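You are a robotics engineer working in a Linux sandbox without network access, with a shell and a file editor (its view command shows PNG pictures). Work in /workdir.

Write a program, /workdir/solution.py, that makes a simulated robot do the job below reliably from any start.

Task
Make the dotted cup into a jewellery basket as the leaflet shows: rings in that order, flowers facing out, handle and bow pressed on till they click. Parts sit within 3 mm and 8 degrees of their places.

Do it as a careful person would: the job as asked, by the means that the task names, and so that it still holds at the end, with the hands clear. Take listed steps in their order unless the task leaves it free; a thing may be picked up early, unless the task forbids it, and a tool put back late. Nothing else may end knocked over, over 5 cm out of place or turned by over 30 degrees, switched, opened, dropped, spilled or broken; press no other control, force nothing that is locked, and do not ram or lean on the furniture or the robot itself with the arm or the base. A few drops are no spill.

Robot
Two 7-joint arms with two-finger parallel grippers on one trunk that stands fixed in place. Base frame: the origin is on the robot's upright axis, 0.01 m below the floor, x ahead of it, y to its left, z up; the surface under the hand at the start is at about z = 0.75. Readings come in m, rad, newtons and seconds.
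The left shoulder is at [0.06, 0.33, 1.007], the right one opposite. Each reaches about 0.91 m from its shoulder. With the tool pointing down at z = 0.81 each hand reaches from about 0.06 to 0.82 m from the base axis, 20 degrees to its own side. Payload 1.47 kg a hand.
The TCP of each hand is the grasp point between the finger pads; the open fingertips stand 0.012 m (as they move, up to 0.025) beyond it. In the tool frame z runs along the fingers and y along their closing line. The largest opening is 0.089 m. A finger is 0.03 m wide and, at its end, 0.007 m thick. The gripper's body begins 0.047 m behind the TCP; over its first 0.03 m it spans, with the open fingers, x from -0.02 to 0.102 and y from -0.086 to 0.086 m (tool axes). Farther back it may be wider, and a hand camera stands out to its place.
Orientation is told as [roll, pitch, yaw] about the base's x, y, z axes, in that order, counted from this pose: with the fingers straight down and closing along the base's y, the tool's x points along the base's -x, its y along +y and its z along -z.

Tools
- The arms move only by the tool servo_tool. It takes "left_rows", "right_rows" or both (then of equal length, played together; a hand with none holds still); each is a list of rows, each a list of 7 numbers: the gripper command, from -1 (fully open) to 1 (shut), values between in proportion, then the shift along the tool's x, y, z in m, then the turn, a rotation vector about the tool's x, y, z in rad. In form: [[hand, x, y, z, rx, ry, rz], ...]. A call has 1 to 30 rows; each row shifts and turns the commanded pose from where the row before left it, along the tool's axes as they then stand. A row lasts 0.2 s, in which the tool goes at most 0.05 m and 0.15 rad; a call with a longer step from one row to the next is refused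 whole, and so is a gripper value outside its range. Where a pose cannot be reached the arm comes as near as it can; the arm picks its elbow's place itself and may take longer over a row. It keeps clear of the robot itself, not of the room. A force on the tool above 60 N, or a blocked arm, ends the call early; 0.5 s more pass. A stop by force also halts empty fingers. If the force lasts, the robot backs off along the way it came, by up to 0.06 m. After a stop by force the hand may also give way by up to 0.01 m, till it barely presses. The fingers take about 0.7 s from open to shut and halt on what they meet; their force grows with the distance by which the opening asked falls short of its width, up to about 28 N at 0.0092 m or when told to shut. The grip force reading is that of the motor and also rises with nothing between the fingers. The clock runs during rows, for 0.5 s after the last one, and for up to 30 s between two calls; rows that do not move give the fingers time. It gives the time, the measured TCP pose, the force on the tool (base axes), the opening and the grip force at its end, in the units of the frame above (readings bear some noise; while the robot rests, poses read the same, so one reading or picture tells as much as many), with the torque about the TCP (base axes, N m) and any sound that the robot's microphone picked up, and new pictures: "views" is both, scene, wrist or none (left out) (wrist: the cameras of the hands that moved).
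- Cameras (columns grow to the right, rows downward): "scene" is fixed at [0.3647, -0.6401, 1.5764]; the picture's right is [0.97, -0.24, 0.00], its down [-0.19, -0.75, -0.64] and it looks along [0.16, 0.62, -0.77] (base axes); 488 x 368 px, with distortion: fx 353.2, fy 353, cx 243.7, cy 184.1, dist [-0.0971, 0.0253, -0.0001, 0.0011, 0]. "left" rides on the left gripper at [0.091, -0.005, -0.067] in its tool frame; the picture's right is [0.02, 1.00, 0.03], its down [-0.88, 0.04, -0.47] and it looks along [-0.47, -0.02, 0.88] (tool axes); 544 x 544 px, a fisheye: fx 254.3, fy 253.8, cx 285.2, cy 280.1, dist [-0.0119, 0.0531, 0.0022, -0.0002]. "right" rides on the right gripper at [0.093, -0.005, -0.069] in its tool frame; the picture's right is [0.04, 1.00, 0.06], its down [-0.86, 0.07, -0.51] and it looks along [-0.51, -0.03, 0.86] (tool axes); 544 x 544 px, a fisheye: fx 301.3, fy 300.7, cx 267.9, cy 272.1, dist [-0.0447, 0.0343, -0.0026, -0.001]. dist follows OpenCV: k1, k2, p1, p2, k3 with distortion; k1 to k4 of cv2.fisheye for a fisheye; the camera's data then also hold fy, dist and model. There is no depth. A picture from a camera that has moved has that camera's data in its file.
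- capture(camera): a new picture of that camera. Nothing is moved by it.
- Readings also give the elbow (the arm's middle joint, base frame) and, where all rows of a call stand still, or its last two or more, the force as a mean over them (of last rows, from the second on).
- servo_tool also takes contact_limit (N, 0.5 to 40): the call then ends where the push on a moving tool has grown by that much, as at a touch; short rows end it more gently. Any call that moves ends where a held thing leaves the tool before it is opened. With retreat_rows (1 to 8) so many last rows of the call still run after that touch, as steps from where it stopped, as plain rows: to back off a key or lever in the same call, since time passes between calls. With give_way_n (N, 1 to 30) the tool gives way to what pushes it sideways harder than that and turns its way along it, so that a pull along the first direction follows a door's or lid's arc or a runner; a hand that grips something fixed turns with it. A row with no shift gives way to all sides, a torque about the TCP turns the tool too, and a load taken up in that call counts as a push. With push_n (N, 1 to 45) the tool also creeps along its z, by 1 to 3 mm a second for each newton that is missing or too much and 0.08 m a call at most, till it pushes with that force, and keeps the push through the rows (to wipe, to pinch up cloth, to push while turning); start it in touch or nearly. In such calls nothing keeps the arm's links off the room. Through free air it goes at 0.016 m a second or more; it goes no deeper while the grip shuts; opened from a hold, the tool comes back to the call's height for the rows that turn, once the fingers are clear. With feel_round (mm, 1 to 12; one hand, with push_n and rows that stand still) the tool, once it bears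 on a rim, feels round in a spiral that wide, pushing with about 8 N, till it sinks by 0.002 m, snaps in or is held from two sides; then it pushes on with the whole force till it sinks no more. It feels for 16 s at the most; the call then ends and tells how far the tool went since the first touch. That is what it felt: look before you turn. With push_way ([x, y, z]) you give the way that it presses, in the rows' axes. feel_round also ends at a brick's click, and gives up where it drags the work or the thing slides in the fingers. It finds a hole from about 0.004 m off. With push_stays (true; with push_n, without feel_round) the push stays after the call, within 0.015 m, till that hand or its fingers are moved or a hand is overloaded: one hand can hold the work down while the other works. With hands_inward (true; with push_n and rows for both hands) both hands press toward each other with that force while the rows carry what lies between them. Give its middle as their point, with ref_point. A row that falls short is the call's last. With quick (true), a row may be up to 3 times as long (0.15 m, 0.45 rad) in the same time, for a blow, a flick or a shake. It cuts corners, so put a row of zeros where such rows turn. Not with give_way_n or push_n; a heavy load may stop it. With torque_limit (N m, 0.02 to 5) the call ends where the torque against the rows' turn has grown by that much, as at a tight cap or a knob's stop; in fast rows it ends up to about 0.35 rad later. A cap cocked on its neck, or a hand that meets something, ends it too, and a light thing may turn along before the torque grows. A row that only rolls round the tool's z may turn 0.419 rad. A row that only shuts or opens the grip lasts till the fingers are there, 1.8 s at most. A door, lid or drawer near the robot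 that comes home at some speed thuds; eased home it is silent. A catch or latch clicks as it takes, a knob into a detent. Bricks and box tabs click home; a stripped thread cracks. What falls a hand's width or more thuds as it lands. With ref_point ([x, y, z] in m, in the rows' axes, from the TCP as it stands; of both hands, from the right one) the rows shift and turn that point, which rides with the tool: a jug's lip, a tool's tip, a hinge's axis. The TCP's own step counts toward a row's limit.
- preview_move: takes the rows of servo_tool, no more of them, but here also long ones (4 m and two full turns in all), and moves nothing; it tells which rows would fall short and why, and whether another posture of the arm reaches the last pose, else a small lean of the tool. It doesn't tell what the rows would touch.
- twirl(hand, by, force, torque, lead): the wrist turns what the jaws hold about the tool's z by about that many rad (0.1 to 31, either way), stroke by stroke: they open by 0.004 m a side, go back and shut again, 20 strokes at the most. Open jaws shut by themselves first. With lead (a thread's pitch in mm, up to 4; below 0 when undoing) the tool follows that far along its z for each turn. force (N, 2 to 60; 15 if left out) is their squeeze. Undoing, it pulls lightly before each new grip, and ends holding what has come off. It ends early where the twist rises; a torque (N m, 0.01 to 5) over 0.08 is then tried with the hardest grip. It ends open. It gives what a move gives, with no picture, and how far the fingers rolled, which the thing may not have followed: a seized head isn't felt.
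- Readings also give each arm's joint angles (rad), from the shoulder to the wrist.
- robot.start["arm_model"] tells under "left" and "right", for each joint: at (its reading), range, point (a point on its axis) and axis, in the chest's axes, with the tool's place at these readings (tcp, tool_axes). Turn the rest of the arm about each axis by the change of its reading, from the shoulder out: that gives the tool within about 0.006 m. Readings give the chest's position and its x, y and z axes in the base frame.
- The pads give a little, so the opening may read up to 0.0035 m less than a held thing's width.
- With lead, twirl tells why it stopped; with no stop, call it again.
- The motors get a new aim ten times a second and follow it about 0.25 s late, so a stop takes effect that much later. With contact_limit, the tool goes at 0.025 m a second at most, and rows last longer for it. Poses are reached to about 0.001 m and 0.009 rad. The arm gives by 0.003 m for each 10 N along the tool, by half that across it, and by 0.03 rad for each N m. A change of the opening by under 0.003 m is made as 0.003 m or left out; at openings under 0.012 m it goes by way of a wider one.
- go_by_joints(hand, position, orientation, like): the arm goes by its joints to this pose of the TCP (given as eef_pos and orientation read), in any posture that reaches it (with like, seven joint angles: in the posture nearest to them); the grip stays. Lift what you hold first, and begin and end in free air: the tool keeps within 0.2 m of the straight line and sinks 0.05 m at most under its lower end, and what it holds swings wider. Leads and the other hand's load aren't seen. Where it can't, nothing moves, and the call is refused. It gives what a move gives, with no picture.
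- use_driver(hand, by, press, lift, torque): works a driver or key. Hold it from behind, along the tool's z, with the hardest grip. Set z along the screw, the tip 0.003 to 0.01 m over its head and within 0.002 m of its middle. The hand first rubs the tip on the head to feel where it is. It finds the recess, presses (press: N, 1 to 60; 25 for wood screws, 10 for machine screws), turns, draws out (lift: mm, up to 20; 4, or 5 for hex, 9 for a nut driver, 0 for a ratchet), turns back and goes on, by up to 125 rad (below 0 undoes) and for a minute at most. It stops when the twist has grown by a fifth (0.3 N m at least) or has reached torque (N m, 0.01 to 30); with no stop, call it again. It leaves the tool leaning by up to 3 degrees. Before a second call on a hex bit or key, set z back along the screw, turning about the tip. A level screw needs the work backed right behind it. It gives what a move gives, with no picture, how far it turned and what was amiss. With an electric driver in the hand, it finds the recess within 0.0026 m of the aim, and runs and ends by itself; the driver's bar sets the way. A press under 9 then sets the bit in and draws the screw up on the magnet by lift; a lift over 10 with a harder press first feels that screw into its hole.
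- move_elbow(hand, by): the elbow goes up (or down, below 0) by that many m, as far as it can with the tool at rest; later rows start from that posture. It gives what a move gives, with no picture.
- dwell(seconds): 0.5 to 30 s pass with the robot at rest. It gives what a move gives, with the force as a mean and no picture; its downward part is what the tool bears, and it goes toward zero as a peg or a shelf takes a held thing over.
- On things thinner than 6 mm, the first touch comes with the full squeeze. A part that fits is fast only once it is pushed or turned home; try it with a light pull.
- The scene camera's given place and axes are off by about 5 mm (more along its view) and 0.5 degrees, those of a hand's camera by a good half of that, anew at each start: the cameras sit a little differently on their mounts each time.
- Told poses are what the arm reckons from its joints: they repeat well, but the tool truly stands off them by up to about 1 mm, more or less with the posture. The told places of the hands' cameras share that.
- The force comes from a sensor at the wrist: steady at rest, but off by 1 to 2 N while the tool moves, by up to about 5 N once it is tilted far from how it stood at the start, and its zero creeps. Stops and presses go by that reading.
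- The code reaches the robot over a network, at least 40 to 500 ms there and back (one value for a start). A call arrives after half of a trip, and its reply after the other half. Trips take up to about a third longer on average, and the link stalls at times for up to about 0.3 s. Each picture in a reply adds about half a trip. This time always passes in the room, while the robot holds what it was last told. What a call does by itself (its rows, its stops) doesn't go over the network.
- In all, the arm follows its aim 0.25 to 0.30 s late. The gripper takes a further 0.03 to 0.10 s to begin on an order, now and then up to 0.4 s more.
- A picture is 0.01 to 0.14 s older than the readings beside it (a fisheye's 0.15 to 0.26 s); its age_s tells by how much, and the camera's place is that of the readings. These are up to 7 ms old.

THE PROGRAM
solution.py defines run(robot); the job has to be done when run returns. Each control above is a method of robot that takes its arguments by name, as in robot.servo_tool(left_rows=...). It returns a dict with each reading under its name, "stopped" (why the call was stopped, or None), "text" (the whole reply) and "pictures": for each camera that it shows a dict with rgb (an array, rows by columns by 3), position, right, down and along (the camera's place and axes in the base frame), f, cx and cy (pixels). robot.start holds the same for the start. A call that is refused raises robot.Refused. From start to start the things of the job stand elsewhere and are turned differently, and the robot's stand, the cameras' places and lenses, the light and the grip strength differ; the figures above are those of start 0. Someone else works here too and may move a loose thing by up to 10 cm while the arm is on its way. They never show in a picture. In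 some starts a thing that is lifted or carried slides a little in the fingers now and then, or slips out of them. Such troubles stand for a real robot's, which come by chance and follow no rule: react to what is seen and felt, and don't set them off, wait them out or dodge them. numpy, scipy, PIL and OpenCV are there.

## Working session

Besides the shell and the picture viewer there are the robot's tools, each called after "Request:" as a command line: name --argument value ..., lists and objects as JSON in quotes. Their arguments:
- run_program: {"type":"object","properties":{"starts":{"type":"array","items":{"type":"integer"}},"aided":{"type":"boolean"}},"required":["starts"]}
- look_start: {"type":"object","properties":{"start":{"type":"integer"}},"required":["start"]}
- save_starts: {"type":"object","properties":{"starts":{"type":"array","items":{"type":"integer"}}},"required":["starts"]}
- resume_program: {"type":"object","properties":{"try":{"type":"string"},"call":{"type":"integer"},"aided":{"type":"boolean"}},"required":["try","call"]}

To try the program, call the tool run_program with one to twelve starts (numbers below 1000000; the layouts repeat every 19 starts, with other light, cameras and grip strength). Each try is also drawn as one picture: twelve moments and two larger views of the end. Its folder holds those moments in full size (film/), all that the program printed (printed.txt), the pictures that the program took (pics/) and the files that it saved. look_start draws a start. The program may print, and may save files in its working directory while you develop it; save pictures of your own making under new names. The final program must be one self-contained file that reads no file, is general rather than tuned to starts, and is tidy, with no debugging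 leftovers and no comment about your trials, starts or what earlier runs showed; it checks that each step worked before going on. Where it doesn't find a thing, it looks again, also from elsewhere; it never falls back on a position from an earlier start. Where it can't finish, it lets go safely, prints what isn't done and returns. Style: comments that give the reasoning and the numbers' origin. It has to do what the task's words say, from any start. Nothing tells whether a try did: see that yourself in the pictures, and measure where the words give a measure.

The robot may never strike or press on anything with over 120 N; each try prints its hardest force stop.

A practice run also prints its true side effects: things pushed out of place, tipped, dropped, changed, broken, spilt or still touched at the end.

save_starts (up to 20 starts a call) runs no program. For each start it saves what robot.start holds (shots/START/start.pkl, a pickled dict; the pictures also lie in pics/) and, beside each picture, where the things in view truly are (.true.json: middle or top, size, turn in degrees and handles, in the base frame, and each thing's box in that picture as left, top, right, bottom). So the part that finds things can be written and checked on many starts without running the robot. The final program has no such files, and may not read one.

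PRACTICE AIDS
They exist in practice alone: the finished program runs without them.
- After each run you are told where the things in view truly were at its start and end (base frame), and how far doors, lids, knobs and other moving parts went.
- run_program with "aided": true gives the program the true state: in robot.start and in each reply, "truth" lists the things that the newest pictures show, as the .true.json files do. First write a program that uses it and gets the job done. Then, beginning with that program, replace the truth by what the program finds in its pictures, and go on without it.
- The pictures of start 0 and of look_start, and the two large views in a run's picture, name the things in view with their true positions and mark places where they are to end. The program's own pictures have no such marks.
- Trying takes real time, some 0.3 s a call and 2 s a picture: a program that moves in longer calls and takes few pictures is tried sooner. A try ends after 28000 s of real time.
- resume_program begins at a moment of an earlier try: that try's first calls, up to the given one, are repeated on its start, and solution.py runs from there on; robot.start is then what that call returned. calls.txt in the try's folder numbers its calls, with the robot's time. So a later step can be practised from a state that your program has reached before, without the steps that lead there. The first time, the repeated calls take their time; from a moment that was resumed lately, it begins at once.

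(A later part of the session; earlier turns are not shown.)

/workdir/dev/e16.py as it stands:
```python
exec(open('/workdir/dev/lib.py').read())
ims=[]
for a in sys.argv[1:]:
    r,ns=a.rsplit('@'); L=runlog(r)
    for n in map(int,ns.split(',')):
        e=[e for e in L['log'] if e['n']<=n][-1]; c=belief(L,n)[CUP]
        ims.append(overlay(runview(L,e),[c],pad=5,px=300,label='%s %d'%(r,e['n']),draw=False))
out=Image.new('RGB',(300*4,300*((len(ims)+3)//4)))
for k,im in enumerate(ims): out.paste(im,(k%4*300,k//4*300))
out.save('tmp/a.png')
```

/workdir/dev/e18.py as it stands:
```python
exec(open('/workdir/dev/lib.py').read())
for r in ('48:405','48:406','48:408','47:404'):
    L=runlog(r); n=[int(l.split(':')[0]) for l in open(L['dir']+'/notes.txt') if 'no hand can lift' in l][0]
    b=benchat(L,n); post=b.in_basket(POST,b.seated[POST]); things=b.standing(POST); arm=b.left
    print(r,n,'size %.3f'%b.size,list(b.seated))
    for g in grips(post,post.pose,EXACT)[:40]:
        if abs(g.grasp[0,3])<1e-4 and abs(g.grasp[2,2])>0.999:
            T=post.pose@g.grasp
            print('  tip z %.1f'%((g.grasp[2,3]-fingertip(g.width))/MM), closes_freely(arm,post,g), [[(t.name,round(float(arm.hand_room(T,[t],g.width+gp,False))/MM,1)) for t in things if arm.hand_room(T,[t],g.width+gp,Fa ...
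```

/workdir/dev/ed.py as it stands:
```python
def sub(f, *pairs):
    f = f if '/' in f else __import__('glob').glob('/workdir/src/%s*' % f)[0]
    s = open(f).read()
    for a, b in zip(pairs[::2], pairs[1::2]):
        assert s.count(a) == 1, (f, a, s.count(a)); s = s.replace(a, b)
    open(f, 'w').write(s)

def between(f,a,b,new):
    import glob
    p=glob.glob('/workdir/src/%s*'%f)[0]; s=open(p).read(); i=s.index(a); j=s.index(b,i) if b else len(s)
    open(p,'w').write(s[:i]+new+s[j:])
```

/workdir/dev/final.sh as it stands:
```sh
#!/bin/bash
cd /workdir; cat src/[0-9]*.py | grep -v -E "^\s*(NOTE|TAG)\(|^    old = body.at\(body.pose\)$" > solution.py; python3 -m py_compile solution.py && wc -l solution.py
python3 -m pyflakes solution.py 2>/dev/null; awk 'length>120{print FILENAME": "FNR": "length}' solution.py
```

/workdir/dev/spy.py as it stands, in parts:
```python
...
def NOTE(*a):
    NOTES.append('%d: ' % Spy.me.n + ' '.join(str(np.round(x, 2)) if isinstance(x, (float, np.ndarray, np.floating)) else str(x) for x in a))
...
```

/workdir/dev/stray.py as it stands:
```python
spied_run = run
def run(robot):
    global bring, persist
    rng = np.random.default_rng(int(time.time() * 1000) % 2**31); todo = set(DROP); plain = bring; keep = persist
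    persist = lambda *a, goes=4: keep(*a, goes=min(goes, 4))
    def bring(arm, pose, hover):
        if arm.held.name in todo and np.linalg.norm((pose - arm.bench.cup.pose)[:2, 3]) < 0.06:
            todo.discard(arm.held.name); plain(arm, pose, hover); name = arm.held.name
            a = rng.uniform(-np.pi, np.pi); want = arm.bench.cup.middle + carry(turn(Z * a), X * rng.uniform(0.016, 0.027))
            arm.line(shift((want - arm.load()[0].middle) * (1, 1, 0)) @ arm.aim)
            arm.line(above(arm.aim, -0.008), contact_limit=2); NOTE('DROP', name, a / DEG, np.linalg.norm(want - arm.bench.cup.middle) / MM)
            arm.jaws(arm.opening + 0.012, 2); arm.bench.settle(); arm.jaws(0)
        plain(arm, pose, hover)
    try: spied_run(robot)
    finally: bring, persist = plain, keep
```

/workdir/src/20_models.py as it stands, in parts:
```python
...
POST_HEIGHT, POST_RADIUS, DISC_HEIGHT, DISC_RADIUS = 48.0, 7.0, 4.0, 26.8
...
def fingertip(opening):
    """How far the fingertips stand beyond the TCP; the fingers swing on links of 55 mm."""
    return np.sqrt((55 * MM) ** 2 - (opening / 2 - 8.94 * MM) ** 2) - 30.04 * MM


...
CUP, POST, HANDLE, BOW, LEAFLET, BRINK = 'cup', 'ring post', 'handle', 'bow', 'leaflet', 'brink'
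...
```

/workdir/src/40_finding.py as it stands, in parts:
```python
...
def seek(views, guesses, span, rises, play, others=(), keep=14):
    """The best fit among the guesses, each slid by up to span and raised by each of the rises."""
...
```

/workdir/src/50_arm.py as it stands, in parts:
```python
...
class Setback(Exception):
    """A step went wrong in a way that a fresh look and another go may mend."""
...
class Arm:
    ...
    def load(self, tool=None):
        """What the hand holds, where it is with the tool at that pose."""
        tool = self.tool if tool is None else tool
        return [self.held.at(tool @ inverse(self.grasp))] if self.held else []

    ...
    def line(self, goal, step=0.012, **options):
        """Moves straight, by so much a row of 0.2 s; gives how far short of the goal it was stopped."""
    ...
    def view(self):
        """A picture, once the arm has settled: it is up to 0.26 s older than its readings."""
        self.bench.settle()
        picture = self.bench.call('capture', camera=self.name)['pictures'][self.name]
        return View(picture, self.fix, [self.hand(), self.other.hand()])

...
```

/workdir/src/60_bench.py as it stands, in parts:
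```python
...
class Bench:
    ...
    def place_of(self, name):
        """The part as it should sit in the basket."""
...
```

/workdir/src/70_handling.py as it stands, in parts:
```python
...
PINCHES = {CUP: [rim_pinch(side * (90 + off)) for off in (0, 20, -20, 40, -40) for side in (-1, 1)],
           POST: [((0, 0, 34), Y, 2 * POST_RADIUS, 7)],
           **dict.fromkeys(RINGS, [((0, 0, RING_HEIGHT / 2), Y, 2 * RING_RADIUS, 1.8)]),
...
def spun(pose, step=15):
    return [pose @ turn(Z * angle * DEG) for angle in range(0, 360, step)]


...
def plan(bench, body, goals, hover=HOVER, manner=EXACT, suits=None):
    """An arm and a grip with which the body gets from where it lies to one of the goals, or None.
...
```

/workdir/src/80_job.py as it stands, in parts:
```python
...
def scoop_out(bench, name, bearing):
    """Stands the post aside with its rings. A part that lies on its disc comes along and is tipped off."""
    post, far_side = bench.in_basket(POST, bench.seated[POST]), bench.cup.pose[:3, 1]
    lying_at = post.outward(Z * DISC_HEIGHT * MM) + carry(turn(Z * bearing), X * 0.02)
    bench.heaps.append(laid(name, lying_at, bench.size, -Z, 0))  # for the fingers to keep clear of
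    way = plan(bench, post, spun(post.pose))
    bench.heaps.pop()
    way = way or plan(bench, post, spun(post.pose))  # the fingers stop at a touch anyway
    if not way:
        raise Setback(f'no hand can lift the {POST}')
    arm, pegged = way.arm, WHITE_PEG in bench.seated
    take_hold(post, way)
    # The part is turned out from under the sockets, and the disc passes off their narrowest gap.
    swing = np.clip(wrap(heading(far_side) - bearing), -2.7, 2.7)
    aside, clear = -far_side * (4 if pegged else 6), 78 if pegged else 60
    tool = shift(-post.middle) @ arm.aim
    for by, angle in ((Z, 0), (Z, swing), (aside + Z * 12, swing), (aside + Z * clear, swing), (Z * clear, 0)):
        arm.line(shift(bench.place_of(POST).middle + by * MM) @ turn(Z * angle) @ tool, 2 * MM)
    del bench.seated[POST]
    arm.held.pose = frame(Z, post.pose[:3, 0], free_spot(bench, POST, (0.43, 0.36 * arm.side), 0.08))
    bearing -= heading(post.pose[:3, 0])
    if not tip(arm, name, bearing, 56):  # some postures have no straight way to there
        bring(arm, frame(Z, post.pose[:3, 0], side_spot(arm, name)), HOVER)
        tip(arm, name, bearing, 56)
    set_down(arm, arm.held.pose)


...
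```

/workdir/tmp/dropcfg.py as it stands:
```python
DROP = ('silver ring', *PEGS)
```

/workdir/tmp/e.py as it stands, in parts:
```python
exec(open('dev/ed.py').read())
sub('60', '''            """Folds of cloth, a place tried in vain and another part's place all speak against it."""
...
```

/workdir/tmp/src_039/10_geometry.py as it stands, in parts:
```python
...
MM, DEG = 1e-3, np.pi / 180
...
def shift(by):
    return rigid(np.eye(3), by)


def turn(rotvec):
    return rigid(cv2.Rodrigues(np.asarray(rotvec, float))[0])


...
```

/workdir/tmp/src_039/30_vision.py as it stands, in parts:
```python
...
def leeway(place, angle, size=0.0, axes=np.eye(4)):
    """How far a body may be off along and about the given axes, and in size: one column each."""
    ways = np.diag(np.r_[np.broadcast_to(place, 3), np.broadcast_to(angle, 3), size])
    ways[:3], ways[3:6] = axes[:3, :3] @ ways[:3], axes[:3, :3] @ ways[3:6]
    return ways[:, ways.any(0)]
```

```bash
cd /workdir && python3 - <<'EOF'
exec(open('dev/ed.py').read())
sub('70', "           POST: [((0, 0, 34), Y, 2 * POST_RADIUS, 7)],", "           POST: [((0, 0, 34), Y, 2 * POST_RADIUS, 7), ((0, 0, 37.5), Y, 2 * POST_RADIUS, 5.5)],  # above four rings")
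sub('80', """    for by, angle in ((Z, 0), (Z, swing), (aside + Z * 12, swing), (aside + Z * clear, swing), (Z * clear, 0)):
        arm.line(shift(bench.place_of(POST).middle + by * MM) @ turn(Z * angle) @ tool, 2 * MM)
""", """    stops = [shift(bench.place_of(POST).middle + by * MM) @ turn(Z * angle) @ tool for by, angle in
             ((Z, 0), (Z, swing), (aside + Z * 12, swing), (aside + Z * clear, swing), (Z * clear, 0))]
    for stop in stops[:4]:
        arm.line(stop, 2 * MM)
    play = leeway((2 * MM, 2 * MM, 0), (0, 0, 4 * DEG))
    stays = seek([arm.view()], [bench.cup], 8 * MM, [0], play, arm.load()).match
    NOTE('stays', stays)
    if stays < 0.4:
        any(arm.line(stop, 2 * MM, contact_limit=4) for stop in stops[2:0:-1])
        raise Setback(f'the cup came up with the {POST}')
    arm.line(stops[4], 2 * MM)
""")
EOF
cat >> dev/e18.py <<'EOF'
    w=plan(b,post,spun(post.pose)); print('  plan:',w and (w.arm.name, round((w.grip.grasp[2,3]-fingertip(w.grip.width))/MM,1), w.gape))
EOF
python3 dev/e18.py | grep -E "size|plan"; echo "DROP = PEGS" > tmp/dropcfg.py && dev/build.sh dev/spy.py dev/full.py tmp/dropcfg.py dev/stray.py; grep -n "def line" -A26 src/50_arm.py
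```

```text
48:405 933 size 0.949 ['gold ring', 'blue stone ring', 'red stone ring', 'ring post', 'silver ring']
  plan: ('right', np.float64(30.1), 0.01)
48:406 982 size 0.969 ['gold ring', 'blue stone ring', 'red stone ring', 'silver ring', 'ring post', 'white flower peg']
  plan: ('right', np.float64(30.8), 0.01)
48:408 902 size 0.930 ['gold ring', 'blue stone ring', 'red stone ring', 'ring post', 'silver ring']
  plan: ('right', np.float64(29.4), 0.01)
47:404 1420 size 1.001 ['gold ring', 'blue stone ring', 'red stone ring', 'ring post', 'silver ring']
  plan: ('right', np.float64(32.0), 0.01)
2371 solution.py
283:    def line(self, goal, step=0.012, **options):
284-        """Moves straight, by so much a row of 0.2 s; gives how far short of the goal it was stopped."""
285-        distance, angle = apart(self.aim, goal)  # rows count from the last aim, not from the reading
286-        count = int(max(distance / step, angle / 0.06)) + 1
287-        by, spin = (goal - self.aim)[:3, 3] / count, rotvec(inverse(self.aim) @ goal) / count
288-        rows = [[self.command, *by @ (self.aim @ turn(spin * k))[:3, :3], *spin] for k in range(count)]
289-        for batch in np.array_split(rows, (count + 29) // 30):
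290-            reply = self.bench.call('servo_tool', **{f'{self.name}_rows': batch.tolist()}, **options)
291-            if reply['stopped'] or 'out of reach' in reply['text']:
292-                # After a touch the aim stays on the line, unless the hand has given way sideways.
293-                on_line = shift(unit(by) * (unit(by) @ (self.tool - goal)[:3, 3])) @ goal
294-                touched = "on the row's line" in reply['text'] and angle < 0.5 * DEG
295-                self.aim = on_line if touched and apart(on_line, self.tool)[0] < 1.2 * MM else self.tool
296-                return apart(self.aim, goal)[0]
297-        self.aim = goal
298-        return 0.0
299-
300-    def rise(self, by):
301-        return self.line(shift(Z * by) @ self.aim)
302-
303-    def jaws(self, opening, steps=1):
304-        last, self.command = self.command, np.clip(1 - 2 * opening / WIDEST, -1, 1)
305-        rows = np.zeros((steps, 7))
306-        rows[:, 0] = np.linspace(last, self.command, steps + 1)[1:]
307-        self.bench.call('servo_tool', **{f'{self.name}_rows': rows.tolist()})
308-
309-    def jaws_free(self, opening):
```

Request:
run_program --starts '[405,406,407,408]' --aided true

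```text
start 405: the program ran to its end; ended at 1320 s after 850 calls; force stops 0; side effects: none; picture: runs/049_start405/film.png
truly, at the start (base frame, m): basket body middle [0.713, 0.106, 0.765], turned -53.0 degrees; ring post middle [0.733, 0.307, 0.768], turned -95.0 degrees; wide gold ring middle [0.581, 0.347, 0.756], turned -70.0 degrees; blue stone ring middle [0.646, 0.361, 0.756], turned -50.0 degrees; red stone ring middle [0.66, 0.296, 0.756], turned 169.0 degrees; wide silver ring middle [0.595, 0.282, 0.756], turned -10.0 degrees; white flower peg middle [0.643, -0.296, 0.756], turned 138.0 degrees; yellow flower peg middle [0.707, -0.146, 0.751], turned 102.0 degrees; arched handle middle [0.786, -0.172, 0.791], turned -112.0 degrees; white bow middle [0.704, -0.255, 0.751], turned 82.0 degrees
truly, at the end (base frame, m): basket body middle [0.458, -0.007, 0.765], turned -66.0 degrees; ring post middle [0.451, -0.005, 0.768], turned -1.0 degrees; wide gold ring middle [0.452, -0.004, 0.752], turned 11.0 degrees; blue stone ring middle [0.45, -0.006, 0.758], turned 27.0 degrees; red stone ring middle [0.452, -0.006, 0.763], turned -98.0 degrees; wide silver ring middle [0.452, -0.004, 0.769], turned 79.0 degrees; white flower peg middle [0.479, -0.013, 0.751], turned 167.0 degrees; yellow flower peg middle [0.707, -0.146, 0.751], turned 102.0 degrees; arched handle middle [0.786, -0.172, 0.791], turned -112.0 degrees; white bow middle [0.704, -0.255, 0.751], turned 82.0 degrees; ring board middle [0.656, 0.363, 0.749], turned -78.0 degrees
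Setback: the white flower peg slipped out of the fingers.
Setback: the cup came up with the ring post.
Setback: the cup came up with the ring post.
Setback: the cup came up with the ring post.
Cannot go on: the cup came up with the ring post.
Not in place: white flower peg, yellow flower peg, handle, bow.

start 406: the program ran to its end; ended at 2635 s after 1715 calls; force stops 0; side effects: none; picture: runs/049_start406/film.png
truly, at the start (base frame, m): basket body middle [0.711, 0.067, 0.759], turned -120.0 degrees; ring post middle [0.754, 0.362, 0.763], turned 77.0 degrees; wide gold ring middle [0.661, 0.311, 0.75], turned -81.0 degrees; blue stone ring middle [0.613, 0.228, 0.75], turned -47.0 degrees; red stone ring middle [0.678, 0.246, 0.75], turned 161.0 degrees; wide silver ring middle [0.596, 0.294, 0.75], turned 8.0 degrees; white flower peg middle [0.581, -0.299, 0.75], turned -47.0 degrees; yellow flower peg middle [0.701, -0.169, 0.745], turned -167.0 degrees; arched handle middle [0.747, -0.189, 0.786], turned -85.0 degrees; white bow middle [0.634, -0.139, 0.745], turned 138.0 degrees; ring board middle [0.67, 0.313, 0.743], turned -75.0 degrees; trim board middle [0.723, -0.23, 0.748], turned -85.0 degrees
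truly, at the end (base frame, m): basket body middle [0.431, 0.005, 0.759], turned -88.0 degrees; ring post middle [0.431, 0.005, 0.763], turned 66.0 degrees; white flower peg middle [0.392, 0.002, 0.784], turned -86.0 degrees; yellow flower peg middle [0.47, 0.006, 0.784], turned 92.0 degrees; arched handle middle [0.431, 0.005, 0.808], turned 92.0 degrees; white bow middle [0.431, 0.005, 0.855], turned -88.0 degrees; ring board middle [0.67, 0.313, 0.743], turned -75.0 degrees
Setback: the white flower peg slipped out of the fingers.
Setback: the yellow flower peg slipped out of the fingers.
The basket is finished.

start 407: the program ran to its end; ended at 1732 s after 1048 calls; force stops 0; side effects: none; picture: runs/049_start407/film.png
truly, at the start (base frame, m): basket body middle [0.645, 0.005, 0.763], turned -104.0 degrees; ring post middle [0.546, 0.388, 0.767], turned -74.0 degrees; wide gold ring middle [0.529, 0.212, 0.754], turned 85.0 degrees; blue stone ring middle [0.531, 0.278, 0.754], turned 97.0 degrees; red stone ring middle [0.595, 0.211, 0.754], turned -57.0 degrees; wide silver ring middle [0.596, 0.277, 0.754], turned 175.0 degrees; white flower peg middle [0.521, -0.282, 0.745], turned 118.0 degrees; yellow flower peg middle [0.7, -0.169, 0.749], turned -26.0 degrees; arched handle middle [0.673, -0.206, 0.789], turned -67.0 degrees; white bow middle [0.633, -0.358, 0.749], turned -15.0 degrees; ring board middle [0.606, 0.276, 0.748], turned -91.0 degrees; trim board middle [0.664, -0.251, 0.752], turned -67.0 degrees
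truly, at the end (base frame, m): basket body middle [0.388, 0.03, 0.776], turned -54.0 degrees; ring post middle [0.405, -0.028, 0.769], turned -9.0 degrees; wide gold ring middle [0.404, -0.023, 0.754], turned -165.0 degrees; blue stone ring middle [0.404, -0.027, 0.759], turned -156.0 degrees; red stone ring middle [0.405, -0.029, 0.764], turned 62.0 degrees; wide silver ring middle [0.406, -0.03, 0.769], turned -83.0 degrees; yellow flower peg middle [0.387, 0.033, 0.75], turned 95.0 degrees; arched handle middle [0.672, -0.207, 0.789], turned -67.0 degrees; white bow middle [0.633, -0.358, 0.749], turned -15.0 degrees; ring board middle [0.606, 0.276, 0.748], turned -91.0 degrees; trim board middle [0.664, -0.251, 0.752], turned -67.0 degrees
Setback: the white flower peg slipped out of the fingers.
Setback: the yellow flower peg slipped out of the fingers.
Setback: the cup came up with the ring post.
Setback: the cup is not where it was.
Setback: the cup is nowhere to be seen.
Cannot go on: the cup is nowhere to be seen.
Not in place: yellow flower peg, handle, bow.

start 408: the program ran to its end; ended at 2785 s after 1689 calls; force stops 0; side effects: none; picture: runs/049_start408/film.png
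truly, at the start (base frame, m): basket body middle [0.693, 0.028, 0.757], turned -65.0 degrees; ring post middle [0.703, 0.206, 0.76], turned 102.0 degrees; wide gold ring middle [0.544, 0.229, 0.748], turned -69.0 degrees; blue stone ring middle [0.609, 0.231, 0.748], turned 112.0 degrees; red stone ring middle [0.542, 0.294, 0.748], turned -54.0 degrees; wide silver ring middle [0.607, 0.296, 0.748], turned -23.0 degrees; white flower peg middle [0.525, -0.212, 0.743], turned -30.0 degrees; yellow flower peg middle [0.657, -0.227, 0.743], turned -71.0 degrees; arched handle middle [0.634, -0.168, 0.783], turned -73.0 degrees; white bow middle [0.656, -0.348, 0.738], turned -49.0 degrees; trim board middle [0.62, -0.211, 0.746], turned -73.0 degrees; ring board middle [0.616, 0.297, 0.742], turned -88.0 degrees
truly, at the end (base frame, m): basket body middle [0.394, 0.001, 0.757], turned -91.0 degrees; ring post middle [0.394, 0.001, 0.76], turned -165.0 degrees; wide silver ring middle [0.394, 0.003, 0.761], turned 53.0 degrees; white flower peg middle [0.357, 0.001, 0.78], turned -90.0 degrees; yellow flower peg middle [0.432, -0.001, 0.78], turned 87.0 degrees; arched handle middle [0.394, 0.001, 0.803], turned 89.0 degrees; white bow middle [0.394, 0.001, 0.849], turned -91.0 degrees; ring board middle [0.616, 0.297, 0.742], turned -88.0 degrees; trim board middle [0.62, -0.211, 0.746], turned -73.0 degrees
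truly, parts that move: teal box left front ear turns from 90 (shut) to 0 (open) degrees: -0 at the start, -0 to -0 on the way, -0 at the end; teal box left side turns from 90 (shut) to 0 (open) degrees: -0 at the start, -0 to -0 on the way, -0 at the end; teal box left back ear turns from 90 (shut) to 0 (open) degrees: 0 at the start, 0 to 0 on the way, 0 at the end
Setback: the white flower peg slipped out of the fingers.
Setback: no hand can take the white flower peg as it lies.
Setback: the yellow flower peg slipped out of the fingers.
The basket is finished.
```

```bash
cd /workdir && grep -H stays runs/049_start*/notes.txt | cut -d/ -f2- ; dev/final.sh; grep -n -E "NOTE|TAG|pickle|truth|DROP" solution.py; diff tmp/final_046.py solution.py; python3 dev/e16.py $(for s in 405 406 407 408; do echo -n "49:$s@$(grep stays runs/049_start$s/notes.txt | head -2 | cut -d: -f1 | paste -sd,) "; done)
```

```text
049_start405/notes.txt:521: stays 0.2
049_start405/notes.txt:687: stays 0.23
049_start405/notes.txt:841: stays 0.28
049_start406/notes.txt:564: stays 0.73
049_start406/notes.txt:1243: stays 0.65
049_start407/notes.txt:583: stays 0.66
049_start407/notes.txt:922: stays 0.13
049_start408/notes.txt:542: stays 0.53
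049_start408/notes.txt:1055: stays 0.59
2261 solution.py
1246a1247
>         self.lost_over_cup = set()         # what may lie in the cup if it isn't found elsewhere
1534c1535
<            POST: [((0, 0, 34), Y, 2 * POST_RADIUS, 7)],
---
>            POST: [((0, 0, 34), Y, 2 * POST_RADIUS, 7), ((0, 0, 37.5), Y, 2 * POST_RADIUS, 5.5)],  # above four rings
2055a2057
>     way = way or plan(bench, post, spun(post.pose))  # the fingers stop at a touch anyway
2064,2065c2066,2075
<     for by, angle in ((Z, 0), (Z, swing), (aside + Z * 12, swing), (aside + Z * clear, swing), (Z * clear, 0)):
<         arm.line(shift(bench.place_of(POST).middle + by * MM) @ turn(Z * angle) @ tool, 2 * MM)
---
>     stops = [shift(bench.place_of(POST).middle + by * MM) @ turn(Z * angle) @ tool for by, angle in
>              ((Z, 0), (Z, swing), (aside + Z * 12, swing), (aside + Z * clear, swing), (Z * clear, 0))]
>     for stop in stops[:4]:
>         arm.line(stop, 2 * MM)
>     play = leeway((2 * MM, 2 * MM, 0), (0, 0, 4 * DEG))
>     stays = seek([arm.view()], [bench.cup], 8 * MM, [0], play, arm.load()).match
>     if stays < 0.4:
>         any(arm.line(stop, 2 * MM, contact_limit=4) for stop in stops[2:0:-1])
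>         raise Setback(f'the cup came up with the {POST}')
>     arm.line(stops[4], 2 * MM)
2068c2078,2081
<     tip(arm, name, bearing - heading(post.pose[:3, 0]), 56)
---
>     bearing -= heading(post.pose[:3, 0])
>     if not tip(arm, name, bearing, 56):  # some postures have no straight way to there
>         bring(arm, frame(Z, post.pose[:3, 0], side_spot(arm, name)), HOVER)
>         tip(arm, name, bearing, 56)
2099a2113
>         bench.lost_over_cup.add(name)
2104c2118
<     if bearing is not None or over_cup and not turns_up(bench, name):
---
>     if bearing is not None or name in bench.lost_over_cup and not turns_up(bench, name):
```

View /workdir/tmp/a.png

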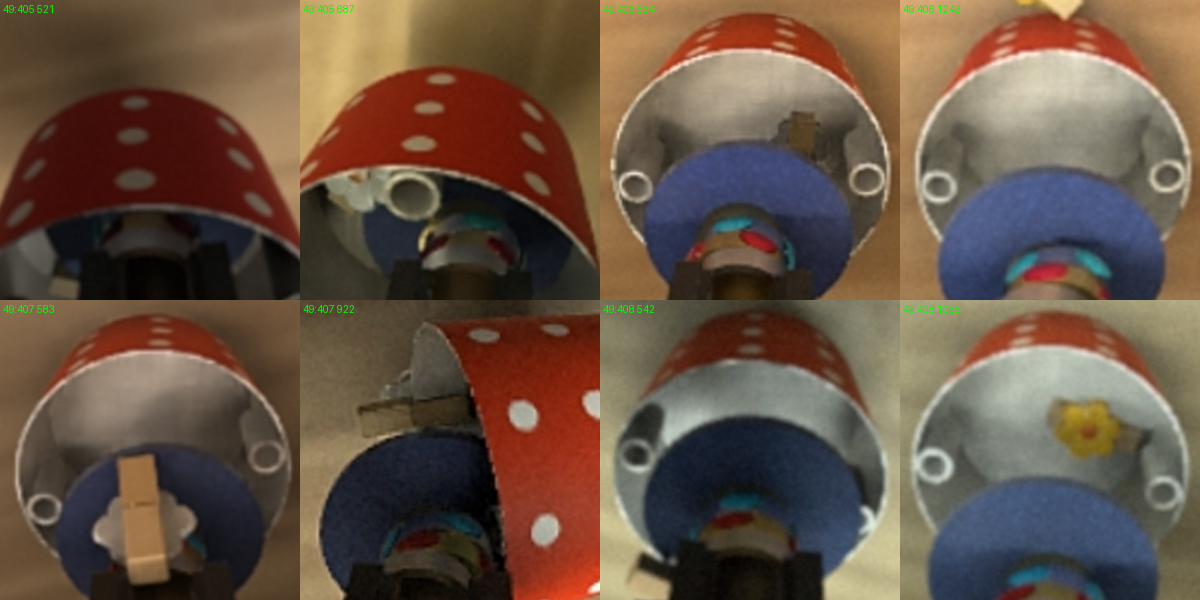

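```bash
cd /workdir && python3 - <<'EOF'
exec(open('dev/ed.py').read())
sub('80', """    stays = seek([arm.view()], [bench.cup], 8 * MM, [0], play, arm.load()).match
    NOTE('stays', stays)
    if stays < 0.4:
""", """    if seek([arm.view()], [bench.cup], 8 * MM, [0], play, arm.load()).match < 0.4:  # the part may wedge the disc
""")
sub('70', "           POST: [((0, 0, 34), Y, 2 * POST_RADIUS, 7), ((0, 0, 37.5), Y, 2 * POST_RADIUS, 5.5)],  # above four rings",
"""           POST: [((0, 0, 34), Y, 2 * POST_RADIUS, 7),
                  ((0, 0, 37.5), Y, 2 * POST_RADIUS, 5.5)],  # this one stays 4 mm above the fourth ring""")
EOF
dev/final.sh; grep -c -E "NOTE|TAG|pickle|truth|DROP" solution.py; cp solution.py tmp/final_050.py
```

```text
2261 solution.py
0
```

Request:
run_program --starts '[423,424,425,426,427,428,429,430,431,432,433,434]'

```text
start 423: the program ran to its end; ended at 1641 s after 834 calls; force stops 0; side effects: none; picture: runs/050_start423/film.png
truly, at the start (base frame, m): basket body middle [0.685, 0.124, 0.757], turned -96.0 degrees; ring post middle [0.812, 0.378, 0.76], turned 45.0 degrees; wide gold ring middle [0.692, 0.336, 0.747], turned 91.0 degrees; blue stone ring middle [0.627, 0.262, 0.747], turned 107.0 degrees; red stone ring middle [0.697, 0.267, 0.747], turned -19.0 degrees; wide silver ring middle [0.622, 0.331, 0.747], turned 176.0 degrees; white flower peg middle [0.513, -0.19, 0.747], turned 16.0 degrees; yellow flower peg middle [0.81, -0.132, 0.742], turned 49.0 degrees; arched handle middle [0.703, -0.161, 0.784], turned -103.0 degrees; white bow middle [0.627, -0.292, 0.742], turned 165.0 degrees; ring board middle [0.702, 0.337, 0.74], turned -86.0 degrees; trim board middle [0.667, -0.194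, 0.745], turned -103.0 degrees
truly, at the end (base frame, m): basket body middle [0.442, -0.001, 0.757], turned -91.0 degrees; ring post middle [0.441, -0.001, 0.76], turned 103.0 degrees; wide gold ring middle [0.44, -0.001, 0.743], turned 34.0 degrees; blue stone ring middle [0.441, 0.001, 0.749], turned 45.0 degrees; red stone ring middle [0.44, 0.0, 0.755], turned -64.0 degrees; wide silver ring middle [0.44, 0.0, 0.761], turned 132.0 degrees; white flower peg middle [0.401, 0.001, 0.782], turned -94.0 degrees; yellow flower peg middle [0.482, -0.002, 0.782], turned 88.0 degrees; arched handle middle [0.442, -0.001, 0.807], turned 89.0 degrees; white bow middle [0.442, -0.001, 0.856], turned -90.0 degrees
Setback: the ring post slipped out of the fingers.
Setback: the yellow flower peg slipped out of the fingers.
The basket is finished.

start 424: the program ran to its end; ended at 1677 s after 911 calls; force stops 0; side effects: none; picture: runs/050_start424/film.png
truly, at the start (base frame, m): basket body middle [0.713, 0.106, 0.765], turned -53.0 degrees; ring post middle [0.733, 0.307, 0.768], turned -95.0 degrees; wide gold ring middle [0.581, 0.347, 0.756], turned -70.0 degrees; blue stone ring middle [0.646, 0.361, 0.756], turned -50.0 degrees; red stone ring middle [0.66, 0.296, 0.756], turned 169.0 degrees; wide silver ring middle [0.595, 0.282, 0.756], turned -10.0 degrees; white flower peg middle [0.643, -0.296, 0.756], turned 138.0 degrees; yellow flower peg middle [0.707, -0.146, 0.751], turned 102.0 degrees; arched handle middle [0.786, -0.172, 0.791], turned -112.0 degrees; white bow middle [0.704, -0.255, 0.751], turned 82.0 degrees; ring board middle [0.656, 0.363, 0.749], turned -78.0 degrees; white t-shirt middle [0.719, -0.678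, 0.769], its own corners (two of the hem, then the upper outer ends) [[0.784, -0.685, 0.742], [0.74, -0.604, 0.742], [0.706, -0.583, 0.742], [0.777, -0.751, 0.742]], the middle of its top edge [0.617, -0.675, 0.743], 20% lying open
truly, at the end (base frame, m): basket body middle [0.439, 0.023, 0.765], turned -81.0 degrees; ring post middle [0.439, 0.024, 0.768], turned -146.0 degrees; wide silver ring middle [0.439, 0.024, 0.769], turned -46.0 degrees; white flower peg middle [0.401, 0.017, 0.789], turned -81.0 degrees; yellow flower peg middle [0.476, 0.03, 0.789], turned 99.0 degrees; arched handle middle [0.439, 0.023, 0.812], turned -81.0 degrees; white bow middle [0.439, 0.023, 0.859], turned 99.0 degrees; ring board middle [0.656, 0.363, 0.749], turned -78.0 degrees
Setback: the cup slipped out of the fingers.
Setback: the bow slipped out of the fingers.
The basket is finished.

start 425: the program ran to its end; ended at 1248 s after 799 calls; force stops 0; side effects: none; picture: runs/050_start425/film.png
truly, at the start (base frame, m): basket body middle [0.711, 0.067, 0.759], turned -120.0 degrees; ring post middle [0.754, 0.362, 0.763], turned 77.0 degrees; wide gold ring middle [0.661, 0.311, 0.75], turned -81.0 degrees; blue stone ring middle [0.613, 0.228, 0.75], turned -47.0 degrees; red stone ring middle [0.678, 0.246, 0.75], turned 161.0 degrees; wide silver ring middle [0.596, 0.294, 0.75], turned 8.0 degrees; white flower peg middle [0.581, -0.299, 0.75], turned -47.0 degrees; yellow flower peg middle [0.701, -0.169, 0.745], turned -167.0 degrees; arched handle middle [0.747, -0.189, 0.786], turned -85.0 degrees; white bow middle [0.634, -0.139, 0.745], turned 138.0 degrees; trim board middle [0.723, -0.23, 0.748], turned -85.0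 degrees; ring board middle [0.67, 0.313, 0.743], turned -75.0 degrees
truly, at the end (base frame, m): basket body middle [0.419, 0.0, 0.759], turned -87.0 degrees; ring post middle [0.419, 0.001, 0.763], turned 51.0 degrees; wide silver ring middle [0.419, 0.001, 0.764], turned -19.0 degrees; white flower peg middle [0.381, -0.003, 0.784], turned -85.0 degrees; yellow flower peg middle [0.458, 0.003, 0.784], turned 94.0 degrees; arched handle middle [0.419, 0.0, 0.808], turned 93.0 degrees; white bow middle [0.419, 0.0, 0.855], turned -87.0 degrees; ring board middle [0.67, 0.313, 0.743], turned -75.0 degrees
truly, parts that move: teal box left back ear turns from 90 (shut) to 0 (open) degrees: 0 at the start, 0 to 0 on the way, 0 at the end
Setback: the bow slipped out of the fingers.
The basket is finished.

start 426: the program ran to its end; ended at 1319 s after 819 calls; force stops 0; side effects: none; picture: runs/050_start426/film.png
truly, at the start (base frame, m): basket body middle [0.645, 0.005, 0.763], turned -104.0 degrees; ring post middle [0.546, 0.388, 0.767], turned -74.0 degrees; wide gold ring middle [0.529, 0.212, 0.754], turned 85.0 degrees; blue stone ring middle [0.531, 0.278, 0.754], turned 97.0 degrees; red stone ring middle [0.595, 0.211, 0.754], turned -57.0 degrees; wide silver ring middle [0.596, 0.277, 0.754], turned 175.0 degrees; white flower peg middle [0.514, -0.283, 0.745], turned 130.0 degrees; yellow flower peg middle [0.7, -0.169, 0.749], turned -26.0 degrees; arched handle middle [0.673, -0.206, 0.789], turned -67.0 degrees; white bow middle [0.633, -0.358, 0.749], turned -15.0 degrees; ring board middle [0.606, 0.276, 0.748], turned -91.0 degrees; trim board middle [0.664, -0.251, 0.752], turned -67.0 degrees
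truly, at the end (base frame, m): basket body middle [0.399, 0.0, 0.763], turned -88.0 degrees; ring post middle [0.399, 0.0, 0.767], turned -103.0 degrees; wide silver ring middle [0.398, 0.0, 0.767], turned 161.0 degrees; white flower peg middle [0.361, 0.0, 0.787], turned -90.0 degrees; yellow flower peg middle [0.437, 0.002, 0.787], turned 94.0 degrees; arched handle middle [0.399, 0.0, 0.81], turned 92.0 degrees; white bow middle [0.399, 0.0, 0.856], turned -88.0 degrees; ring board middle [0.606, 0.276, 0.748], turned -91.0 degrees; trim board middle [0.664, -0.251, 0.752], turned -67.0 degrees
The basket is finished.

start 427: the program ran to its end; ended at 1168 s after 735 calls; force stops 0; side effects: none; picture: runs/050_start427/film.png
truly, at the start (base frame, m): basket body middle [0.693, 0.028, 0.757], turned -65.0 degrees; ring post middle [0.703, 0.206, 0.76], turned 102.0 degrees; wide gold ring middle [0.544, 0.229, 0.748], turned -69.0 degrees; blue stone ring middle [0.609, 0.231, 0.748], turned 112.0 degrees; red stone ring middle [0.542, 0.294, 0.748], turned -54.0 degrees; wide silver ring middle [0.607, 0.296, 0.748], turned -23.0 degrees; white flower peg middle [0.517, -0.215, 0.743], turned -29.0 degrees; yellow flower peg middle [0.657, -0.227, 0.743], turned -71.0 degrees; arched handle middle [0.634, -0.168, 0.783], turned -73.0 degrees; white bow middle [0.662, -0.343, 0.738], turned -49.0 degrees; trim board middle [0.62, -0.211, 0.746], turned -73.0 degrees; ring board middle [0.616, 0.297, 0.742], turned -88.0 degrees
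truly, at the end (base frame, m): basket body middle [0.398, -0.002, 0.757], turned -87.0 degrees; ring post middle [0.398, -0.002, 0.76], turned 59.0 degrees; wide gold ring middle [0.398, -0.002, 0.744], turned -131.0 degrees; blue stone ring middle [0.398, -0.002, 0.75], turned 83.0 degrees; red stone ring middle [0.398, -0.002, 0.755], turned -124.0 degrees; wide silver ring middle [0.398, -0.002, 0.761], turned -69.0 degrees; white flower peg middle [0.361, -0.004, 0.78], turned -86.0 degrees; yellow flower peg middle [0.436, 0.001, 0.78], turned 94.0 degrees; arched handle middle [0.398, -0.002, 0.803], turned 93.0 degrees; white bow middle [0.399, -0.002, 0.849], turned -87.0 degrees; ring board middle [0.616, 0.297, 0.742], turned -88.0 degrees; trim board middle [0.62, -0.212, 0.746], turned -73.0 degrees
Setback: the bow is not where it was.
The basket is finished.

start 428: the program ran to its end; ended at 1188 s after 771 calls; force stops 0; side effects: none; picture: runs/050_start428/film.png
truly, at the start (base frame, m): basket body middle [0.722, 0.083, 0.763], turned -76.0 degrees; ring post middle [0.839, 0.26, 0.767], turned 60.0 degrees; wide gold ring middle [0.737, 0.194, 0.754], turned 77.0 degrees; blue stone ring middle [0.666, 0.199, 0.754], turned -78.0 degrees; red stone ring middle [0.742, 0.264, 0.754], turned -44.0 degrees; wide silver ring middle [0.671, 0.269, 0.754], turned -17.0 degrees; white flower peg middle [0.574, -0.278, 0.747], turned -38.0 degrees; yellow flower peg middle [0.666, -0.138, 0.748], turned 163.0 degrees; arched handle middle [0.748, -0.143, 0.791], turned -91.0 degrees; white bow middle [0.738, -0.256, 0.748], turned -15.0 degrees; trim board middle [0.714, -0.182, 0.751], turned -91.0 degrees
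truly, at the end (base frame, m): basket body middle [0.46, 0.0, 0.763], turned -90.0 degrees; ring post middle [0.461, 0.0, 0.767], turned -89.0 degrees; wide gold ring middle [0.463, 0.0, 0.75], turned 16.0 degrees; blue stone ring middle [0.462, 0.0, 0.756], turned -109.0 degrees; red stone ring middle [0.46, 0.0, 0.762], turned -87.0 degrees; wide silver ring middle [0.459, 0.001, 0.768], turned -65.0 degrees; white flower peg middle [0.419, 0.0, 0.789], turned -91.0 degrees; yellow flower peg middle [0.5, 0.001, 0.789], turned 91.0 degrees; arched handle middle [0.46, 0.0, 0.814], turned -90.0 degrees; white bow middle [0.46, 0.0, 0.863], turned -90.0 degrees
The basket is finished.

start 429: the program ran to its end; ended at 1431 s after 881 calls; force stops 0; side effects: none; picture: runs/050_start429/film.png
truly, at the start (base frame, m): basket body middle [0.684, -0.013, 0.77], turned -99.0 degrees; ring post middle [0.677, 0.311, 0.774], turned -134.0 degrees; wide gold ring middle [0.634, 0.19, 0.761], turned -86.0 degrees; blue stone ring middle [0.658, 0.254, 0.761], turned -87.0 degrees; red stone ring middle [0.572, 0.213, 0.761], turned 125.0 degrees; wide silver ring middle [0.595, 0.279, 0.761], turned -20.0 degrees; white flower peg middle [0.514, -0.332, 0.756], turned 158.0 degrees; yellow flower peg middle [0.614, -0.364, 0.756], turned 74.0 degrees; arched handle middle [0.677, -0.261, 0.797], turned -111.0 degrees; white bow middle [0.615, -0.173, 0.756], turned 7.0 degrees; ring board middle [0.667, 0.251, 0.754], turned -109.0 degrees; trim board middle [0.638, -0.288, 0.759], turned -111.0 degrees
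truly, at the end (base frame, m): basket body middle [0.4, 0.0, 0.77], turned -87.0 degrees; ring post middle [0.399, 0.0, 0.774], turned -150.0 degrees; wide silver ring middle [0.398, 0.001, 0.775], turned -61.0 degrees; white flower peg middle [0.361, -0.002, 0.795], turned -87.0 degrees; yellow flower peg middle [0.439, 0.002, 0.795], turned 92.0 degrees; arched handle middle [0.4, 0.0, 0.818], turned 93.0 degrees; white bow middle [0.4, 0.0, 0.866], turned -87.0 degrees; trim board middle [0.64, -0.287, 0.759], turned -110.0 degrees; ring board middle [0.667, 0.251, 0.754], turned -109.0 degrees
truly, parts that move: teal box left back ear turns from 90 (shut) to 0 (open) degrees: 0 at the start, 0 to 0 on the way, 0 at the end
The basket is finished.

start 430: the program ran to its end; ended at 1290 s after 782 calls; force stops 0; side effects: none; picture: runs/050_start430/film.png
truly, at the start (base frame, m): basket body middle [0.644, -0.107, 0.762], turned -89.0 degrees; ring post middle [0.788, 0.164, 0.765], turned 120.0 degrees; wide gold ring middle [0.609, 0.186, 0.752], turned 79.0 degrees; blue stone ring middle [0.664, 0.107, 0.752], turned -58.0 degrees; red stone ring middle [0.676, 0.173, 0.752], turned -31.0 degrees; wide silver ring middle [0.597, 0.119, 0.752], turned -25.0 degrees; white flower peg middle [0.419, -0.402, 0.752], turned 59.0 degrees; yellow flower peg middle [0.586, -0.424, 0.747], turned -165.0 degrees; arched handle middle [0.607, -0.302, 0.788], turned -93.0 degrees; white bow middle [0.593, -0.244, 0.747], turned -114.0 degrees; ring board middle [0.685, 0.172, 0.746], turned -100.0 degrees; trim board middle [0.579, -0.339, 0.75], turned -93.0 degrees
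truly, at the end (base frame, m): basket body middle [0.402, -0.001, 0.762], turned -88.0 degrees; ring post middle [0.401, -0.001, 0.765], turned -133.0 degrees; red stone ring middle [0.4, 0.0, 0.76], turned -74.0 degrees; wide silver ring middle [0.401, 0.0, 0.766], turned -48.0 degrees; white flower peg middle [0.363, -0.001, 0.786], turned -89.0 degrees; yellow flower peg middle [0.441, 0.0, 0.786], turned 91.0 degrees; arched handle middle [0.402, -0.001, 0.81], turned 92.0 degrees; white bow middle [0.402, -0.001, 0.857], turned -87.0 degrees; trim board middle [0.579, -0.339, 0.75], turned -93.0 degrees
The basket is finished.

start 431: the program ran to its end; ended at 1382 s after 858 calls; force stops 0; side effects: none; picture: runs/050_start431/film.png
truly, at the start (base frame, m): basket body middle [0.656, 0.042, 0.762], turned -94.0 degrees; ring post middle [0.676, 0.342, 0.766], turned -81.0 degrees; wide gold ring middle [0.669, 0.259, 0.752], turned -77.0 degrees; blue stone ring middle [0.671, 0.187, 0.752], turned 97.0 degrees; red stone ring middle [0.598, 0.184, 0.752], turned 154.0 degrees; wide silver ring middle [0.596, 0.257, 0.752], turned 176.0 degrees; white flower peg middle [0.47, -0.299, 0.752], turned -139.0 degrees; yellow flower peg middle [0.763, -0.182, 0.747], turned 172.0 degrees; arched handle middle [0.661, -0.211, 0.791], turned -93.0 degrees; white bow middle [0.633, -0.25, 0.747], turned -102.0 degrees; ring board middle [0.679, 0.26, 0.745], turned -88.0 degrees
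truly, at the end (base frame, m): basket body middle [0.402, 0.001, 0.762], turned -88.0 degrees; ring post middle [0.402, 0.001, 0.766], turned -137.0 degrees; red stone ring middle [0.402, 0.002, 0.761], turned 112.0 degrees; wide silver ring middle [0.402, 0.002, 0.767], turned 116.0 degrees; white flower peg middle [0.36, 0.0, 0.789], turned -90.0 degrees; yellow flower peg middle [0.444, 0.003, 0.789], turned 94.0 degrees; arched handle middle [0.402, 0.001, 0.814], turned 92.0 degrees; white bow middle [0.402, 0.001, 0.865], turned -88.0 degrees; trim board middle [0.63, -0.251, 0.75], turned -93.0 degrees; ring board middle [0.679, 0.26, 0.745], turned -88.0 degrees
The basket is finished.

start 432: the program ran to its end; ended at 1159 s after 757 calls; force stops 0; side effects: none; picture: runs/050_start432/film.png
truly, at the start (base frame, m): basket body middle [0.779, -0.019, 0.76], turned -108.0 degrees; ring post middle [0.715, 0.346, 0.763], turned -124.0 degrees; wide gold ring middle [0.681, 0.3, 0.751], turned -104.0 degrees; blue stone ring middle [0.659, 0.237, 0.751], turned -103.0 degrees; red stone ring middle [0.744, 0.278, 0.751], turned 109.0 degrees; wide silver ring middle [0.722, 0.215, 0.751], turned 138.0 degrees; white flower peg middle [0.61, -0.136, 0.751], turned 155.0 degrees; yellow flower peg middle [0.683, -0.34, 0.746], turned -83.0 degrees; arched handle middle [0.709, -0.238, 0.786], turned -89.0 degrees; white bow middle [0.782, -0.299, 0.745], turned 51.0 degrees; white t-shirt middle [0.523, -0.753, 0.763], its own corners (two of the hem, then the upper outer ends) [[0.583, -0.778, 0.737], [0.565, -0.688, 0.737], [0.538, -0.658, 0.737], [0.557, -0.839, 0.737]], the middle of its top edge [0.426, -0.72, 0.737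], 20% lying open
truly, at the end (base frame, m): basket body middle [0.452, -0.004, 0.76], turned -90.0 degrees; ring post middle [0.452, -0.005, 0.763], turned 174.0 degrees; wide silver ring middle [0.452, -0.005, 0.764], turned 80.0 degrees; white flower peg middle [0.413, -0.004, 0.784], turned -90.0 degrees; yellow flower peg middle [0.49, -0.005, 0.784], turned 89.0 degrees; arched handle middle [0.452, -0.004, 0.807], turned 90.0 degrees; white bow middle [0.452, -0.004, 0.854], turned 91.0 degrees; trim board middle [0.683, -0.276, 0.748], turned -89.0 degrees
Setback: the cup is not where it was.
The basket is finished.

start 433: the program ran to its end; ended at 1434 s after 751 calls; force stops 0; side effects: none; picture: runs/050_start433/film.png
truly, at the start (base frame, m): basket body middle [0.748, -0.297, 0.766], turned -130.0 degrees; ring post middle [0.827, -0.074, 0.769], turned 46.0 degrees; wide gold ring middle [0.674, -0.044, 0.756], turned -82.0 degrees; blue stone ring middle [0.756, 0.016, 0.756], turned 88.0 degrees; red stone ring middle [0.685, 0.027, 0.756], turned 113.0 degrees; wide silver ring middle [0.745, -0.055, 0.756], turned -40.0 degrees; white flower peg middle [0.51, -0.554, 0.751], turned 33.0 degrees; yellow flower peg middle [0.773, -0.408, 0.756], turned -61.0 degrees; arched handle middle [0.678, -0.48, 0.794], turned -103.0 degrees; white bow middle [0.692, -0.417, 0.75], turned -3.0 degrees; trim board middle [0.641, -0.513, 0.753], turned -103.0 degrees
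truly, at the end (base frame, m): basket body middle [0.491, -0.021, 0.766], turned -86.0 degrees; ring post middle [0.491, -0.021, 0.769], turned -121.0 degrees; red stone ring middle [0.491, -0.02, 0.764], turned 85.0 degrees; wide silver ring middle [0.491, -0.021, 0.77], turned 37.0 degrees; white flower peg middle [0.45, -0.023, 0.792], turned -86.0 degrees; yellow flower peg middle [0.533, -0.018, 0.792], turned 93.0 degrees; arched handle middle [0.491, -0.021, 0.817], turned 94.0 degrees; white bow middle [0.491, -0.021, 0.867], turned 94.0 degrees; trim board middle [0.641, -0.513, 0.753], turned -103.0 degrees
The basket is finished.

start 434: the program ran to its end; ended at 1263 s after 819 calls; force stops 0; side effects: none; picture: runs/050_start434/film.png
truly, at the start (base frame, m): basket body middle [0.708, -0.108, 0.76], turned -126.0 degrees; ring post middle [0.857, 0.207, 0.764], turned 33.0 degrees; wide gold ring middle [0.662, 0.193, 0.751], turned 52.0 degrees; blue stone ring middle [0.718, 0.156, 0.751], turned 72.0 degrees; red stone ring middle [0.756, 0.213, 0.751], turned 95.0 degrees; wide silver ring middle [0.699, 0.25, 0.751], turned -41.0 degrees; white flower peg middle [0.519, -0.303, 0.746], turned 129.0 degrees; yellow flower peg middle [0.733, -0.237, 0.746], turned -115.0 degrees; arched handle middle [0.664, -0.298, 0.787], turned -95.0 degrees; white bow middle [0.623, -0.279, 0.746], turned -88.0 degrees; trim board middle [0.634, -0.335, 0.749], turned -95.0 degrees
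truly, at the end (base frame, m): basket body middle [0.418, -0.021, 0.76], turned -88.0 degrees; ring post middle [0.417, -0.021, 0.764], turned -131.0 degrees; wide silver ring middle [0.418, -0.021, 0.765], turned -95.0 degrees; white flower peg middle [0.379, -0.022, 0.785], turned -89.0 degrees; yellow flower peg middle [0.457, -0.019, 0.785], turned 93.0 degrees; arched handle middle [0.418, -0.021, 0.809], turned 92.0 degrees; white bow middle [0.418, -0.021, 0.856], turned -87.0 degrees; trim board middle [0.634, -0.335, 0.749], turned -95.0 degrees
truly, parts that move: teal box lid turns from 90 (shut) to 0 (open) degrees: 0 at the start, 0 to 0 on the way, 0 at the end; teal box lid flap turns from 90 (shut) to 0 (open) degrees: 0 at the start, 0 to 0 on the way, 0 at the end
The basket is finished.
```

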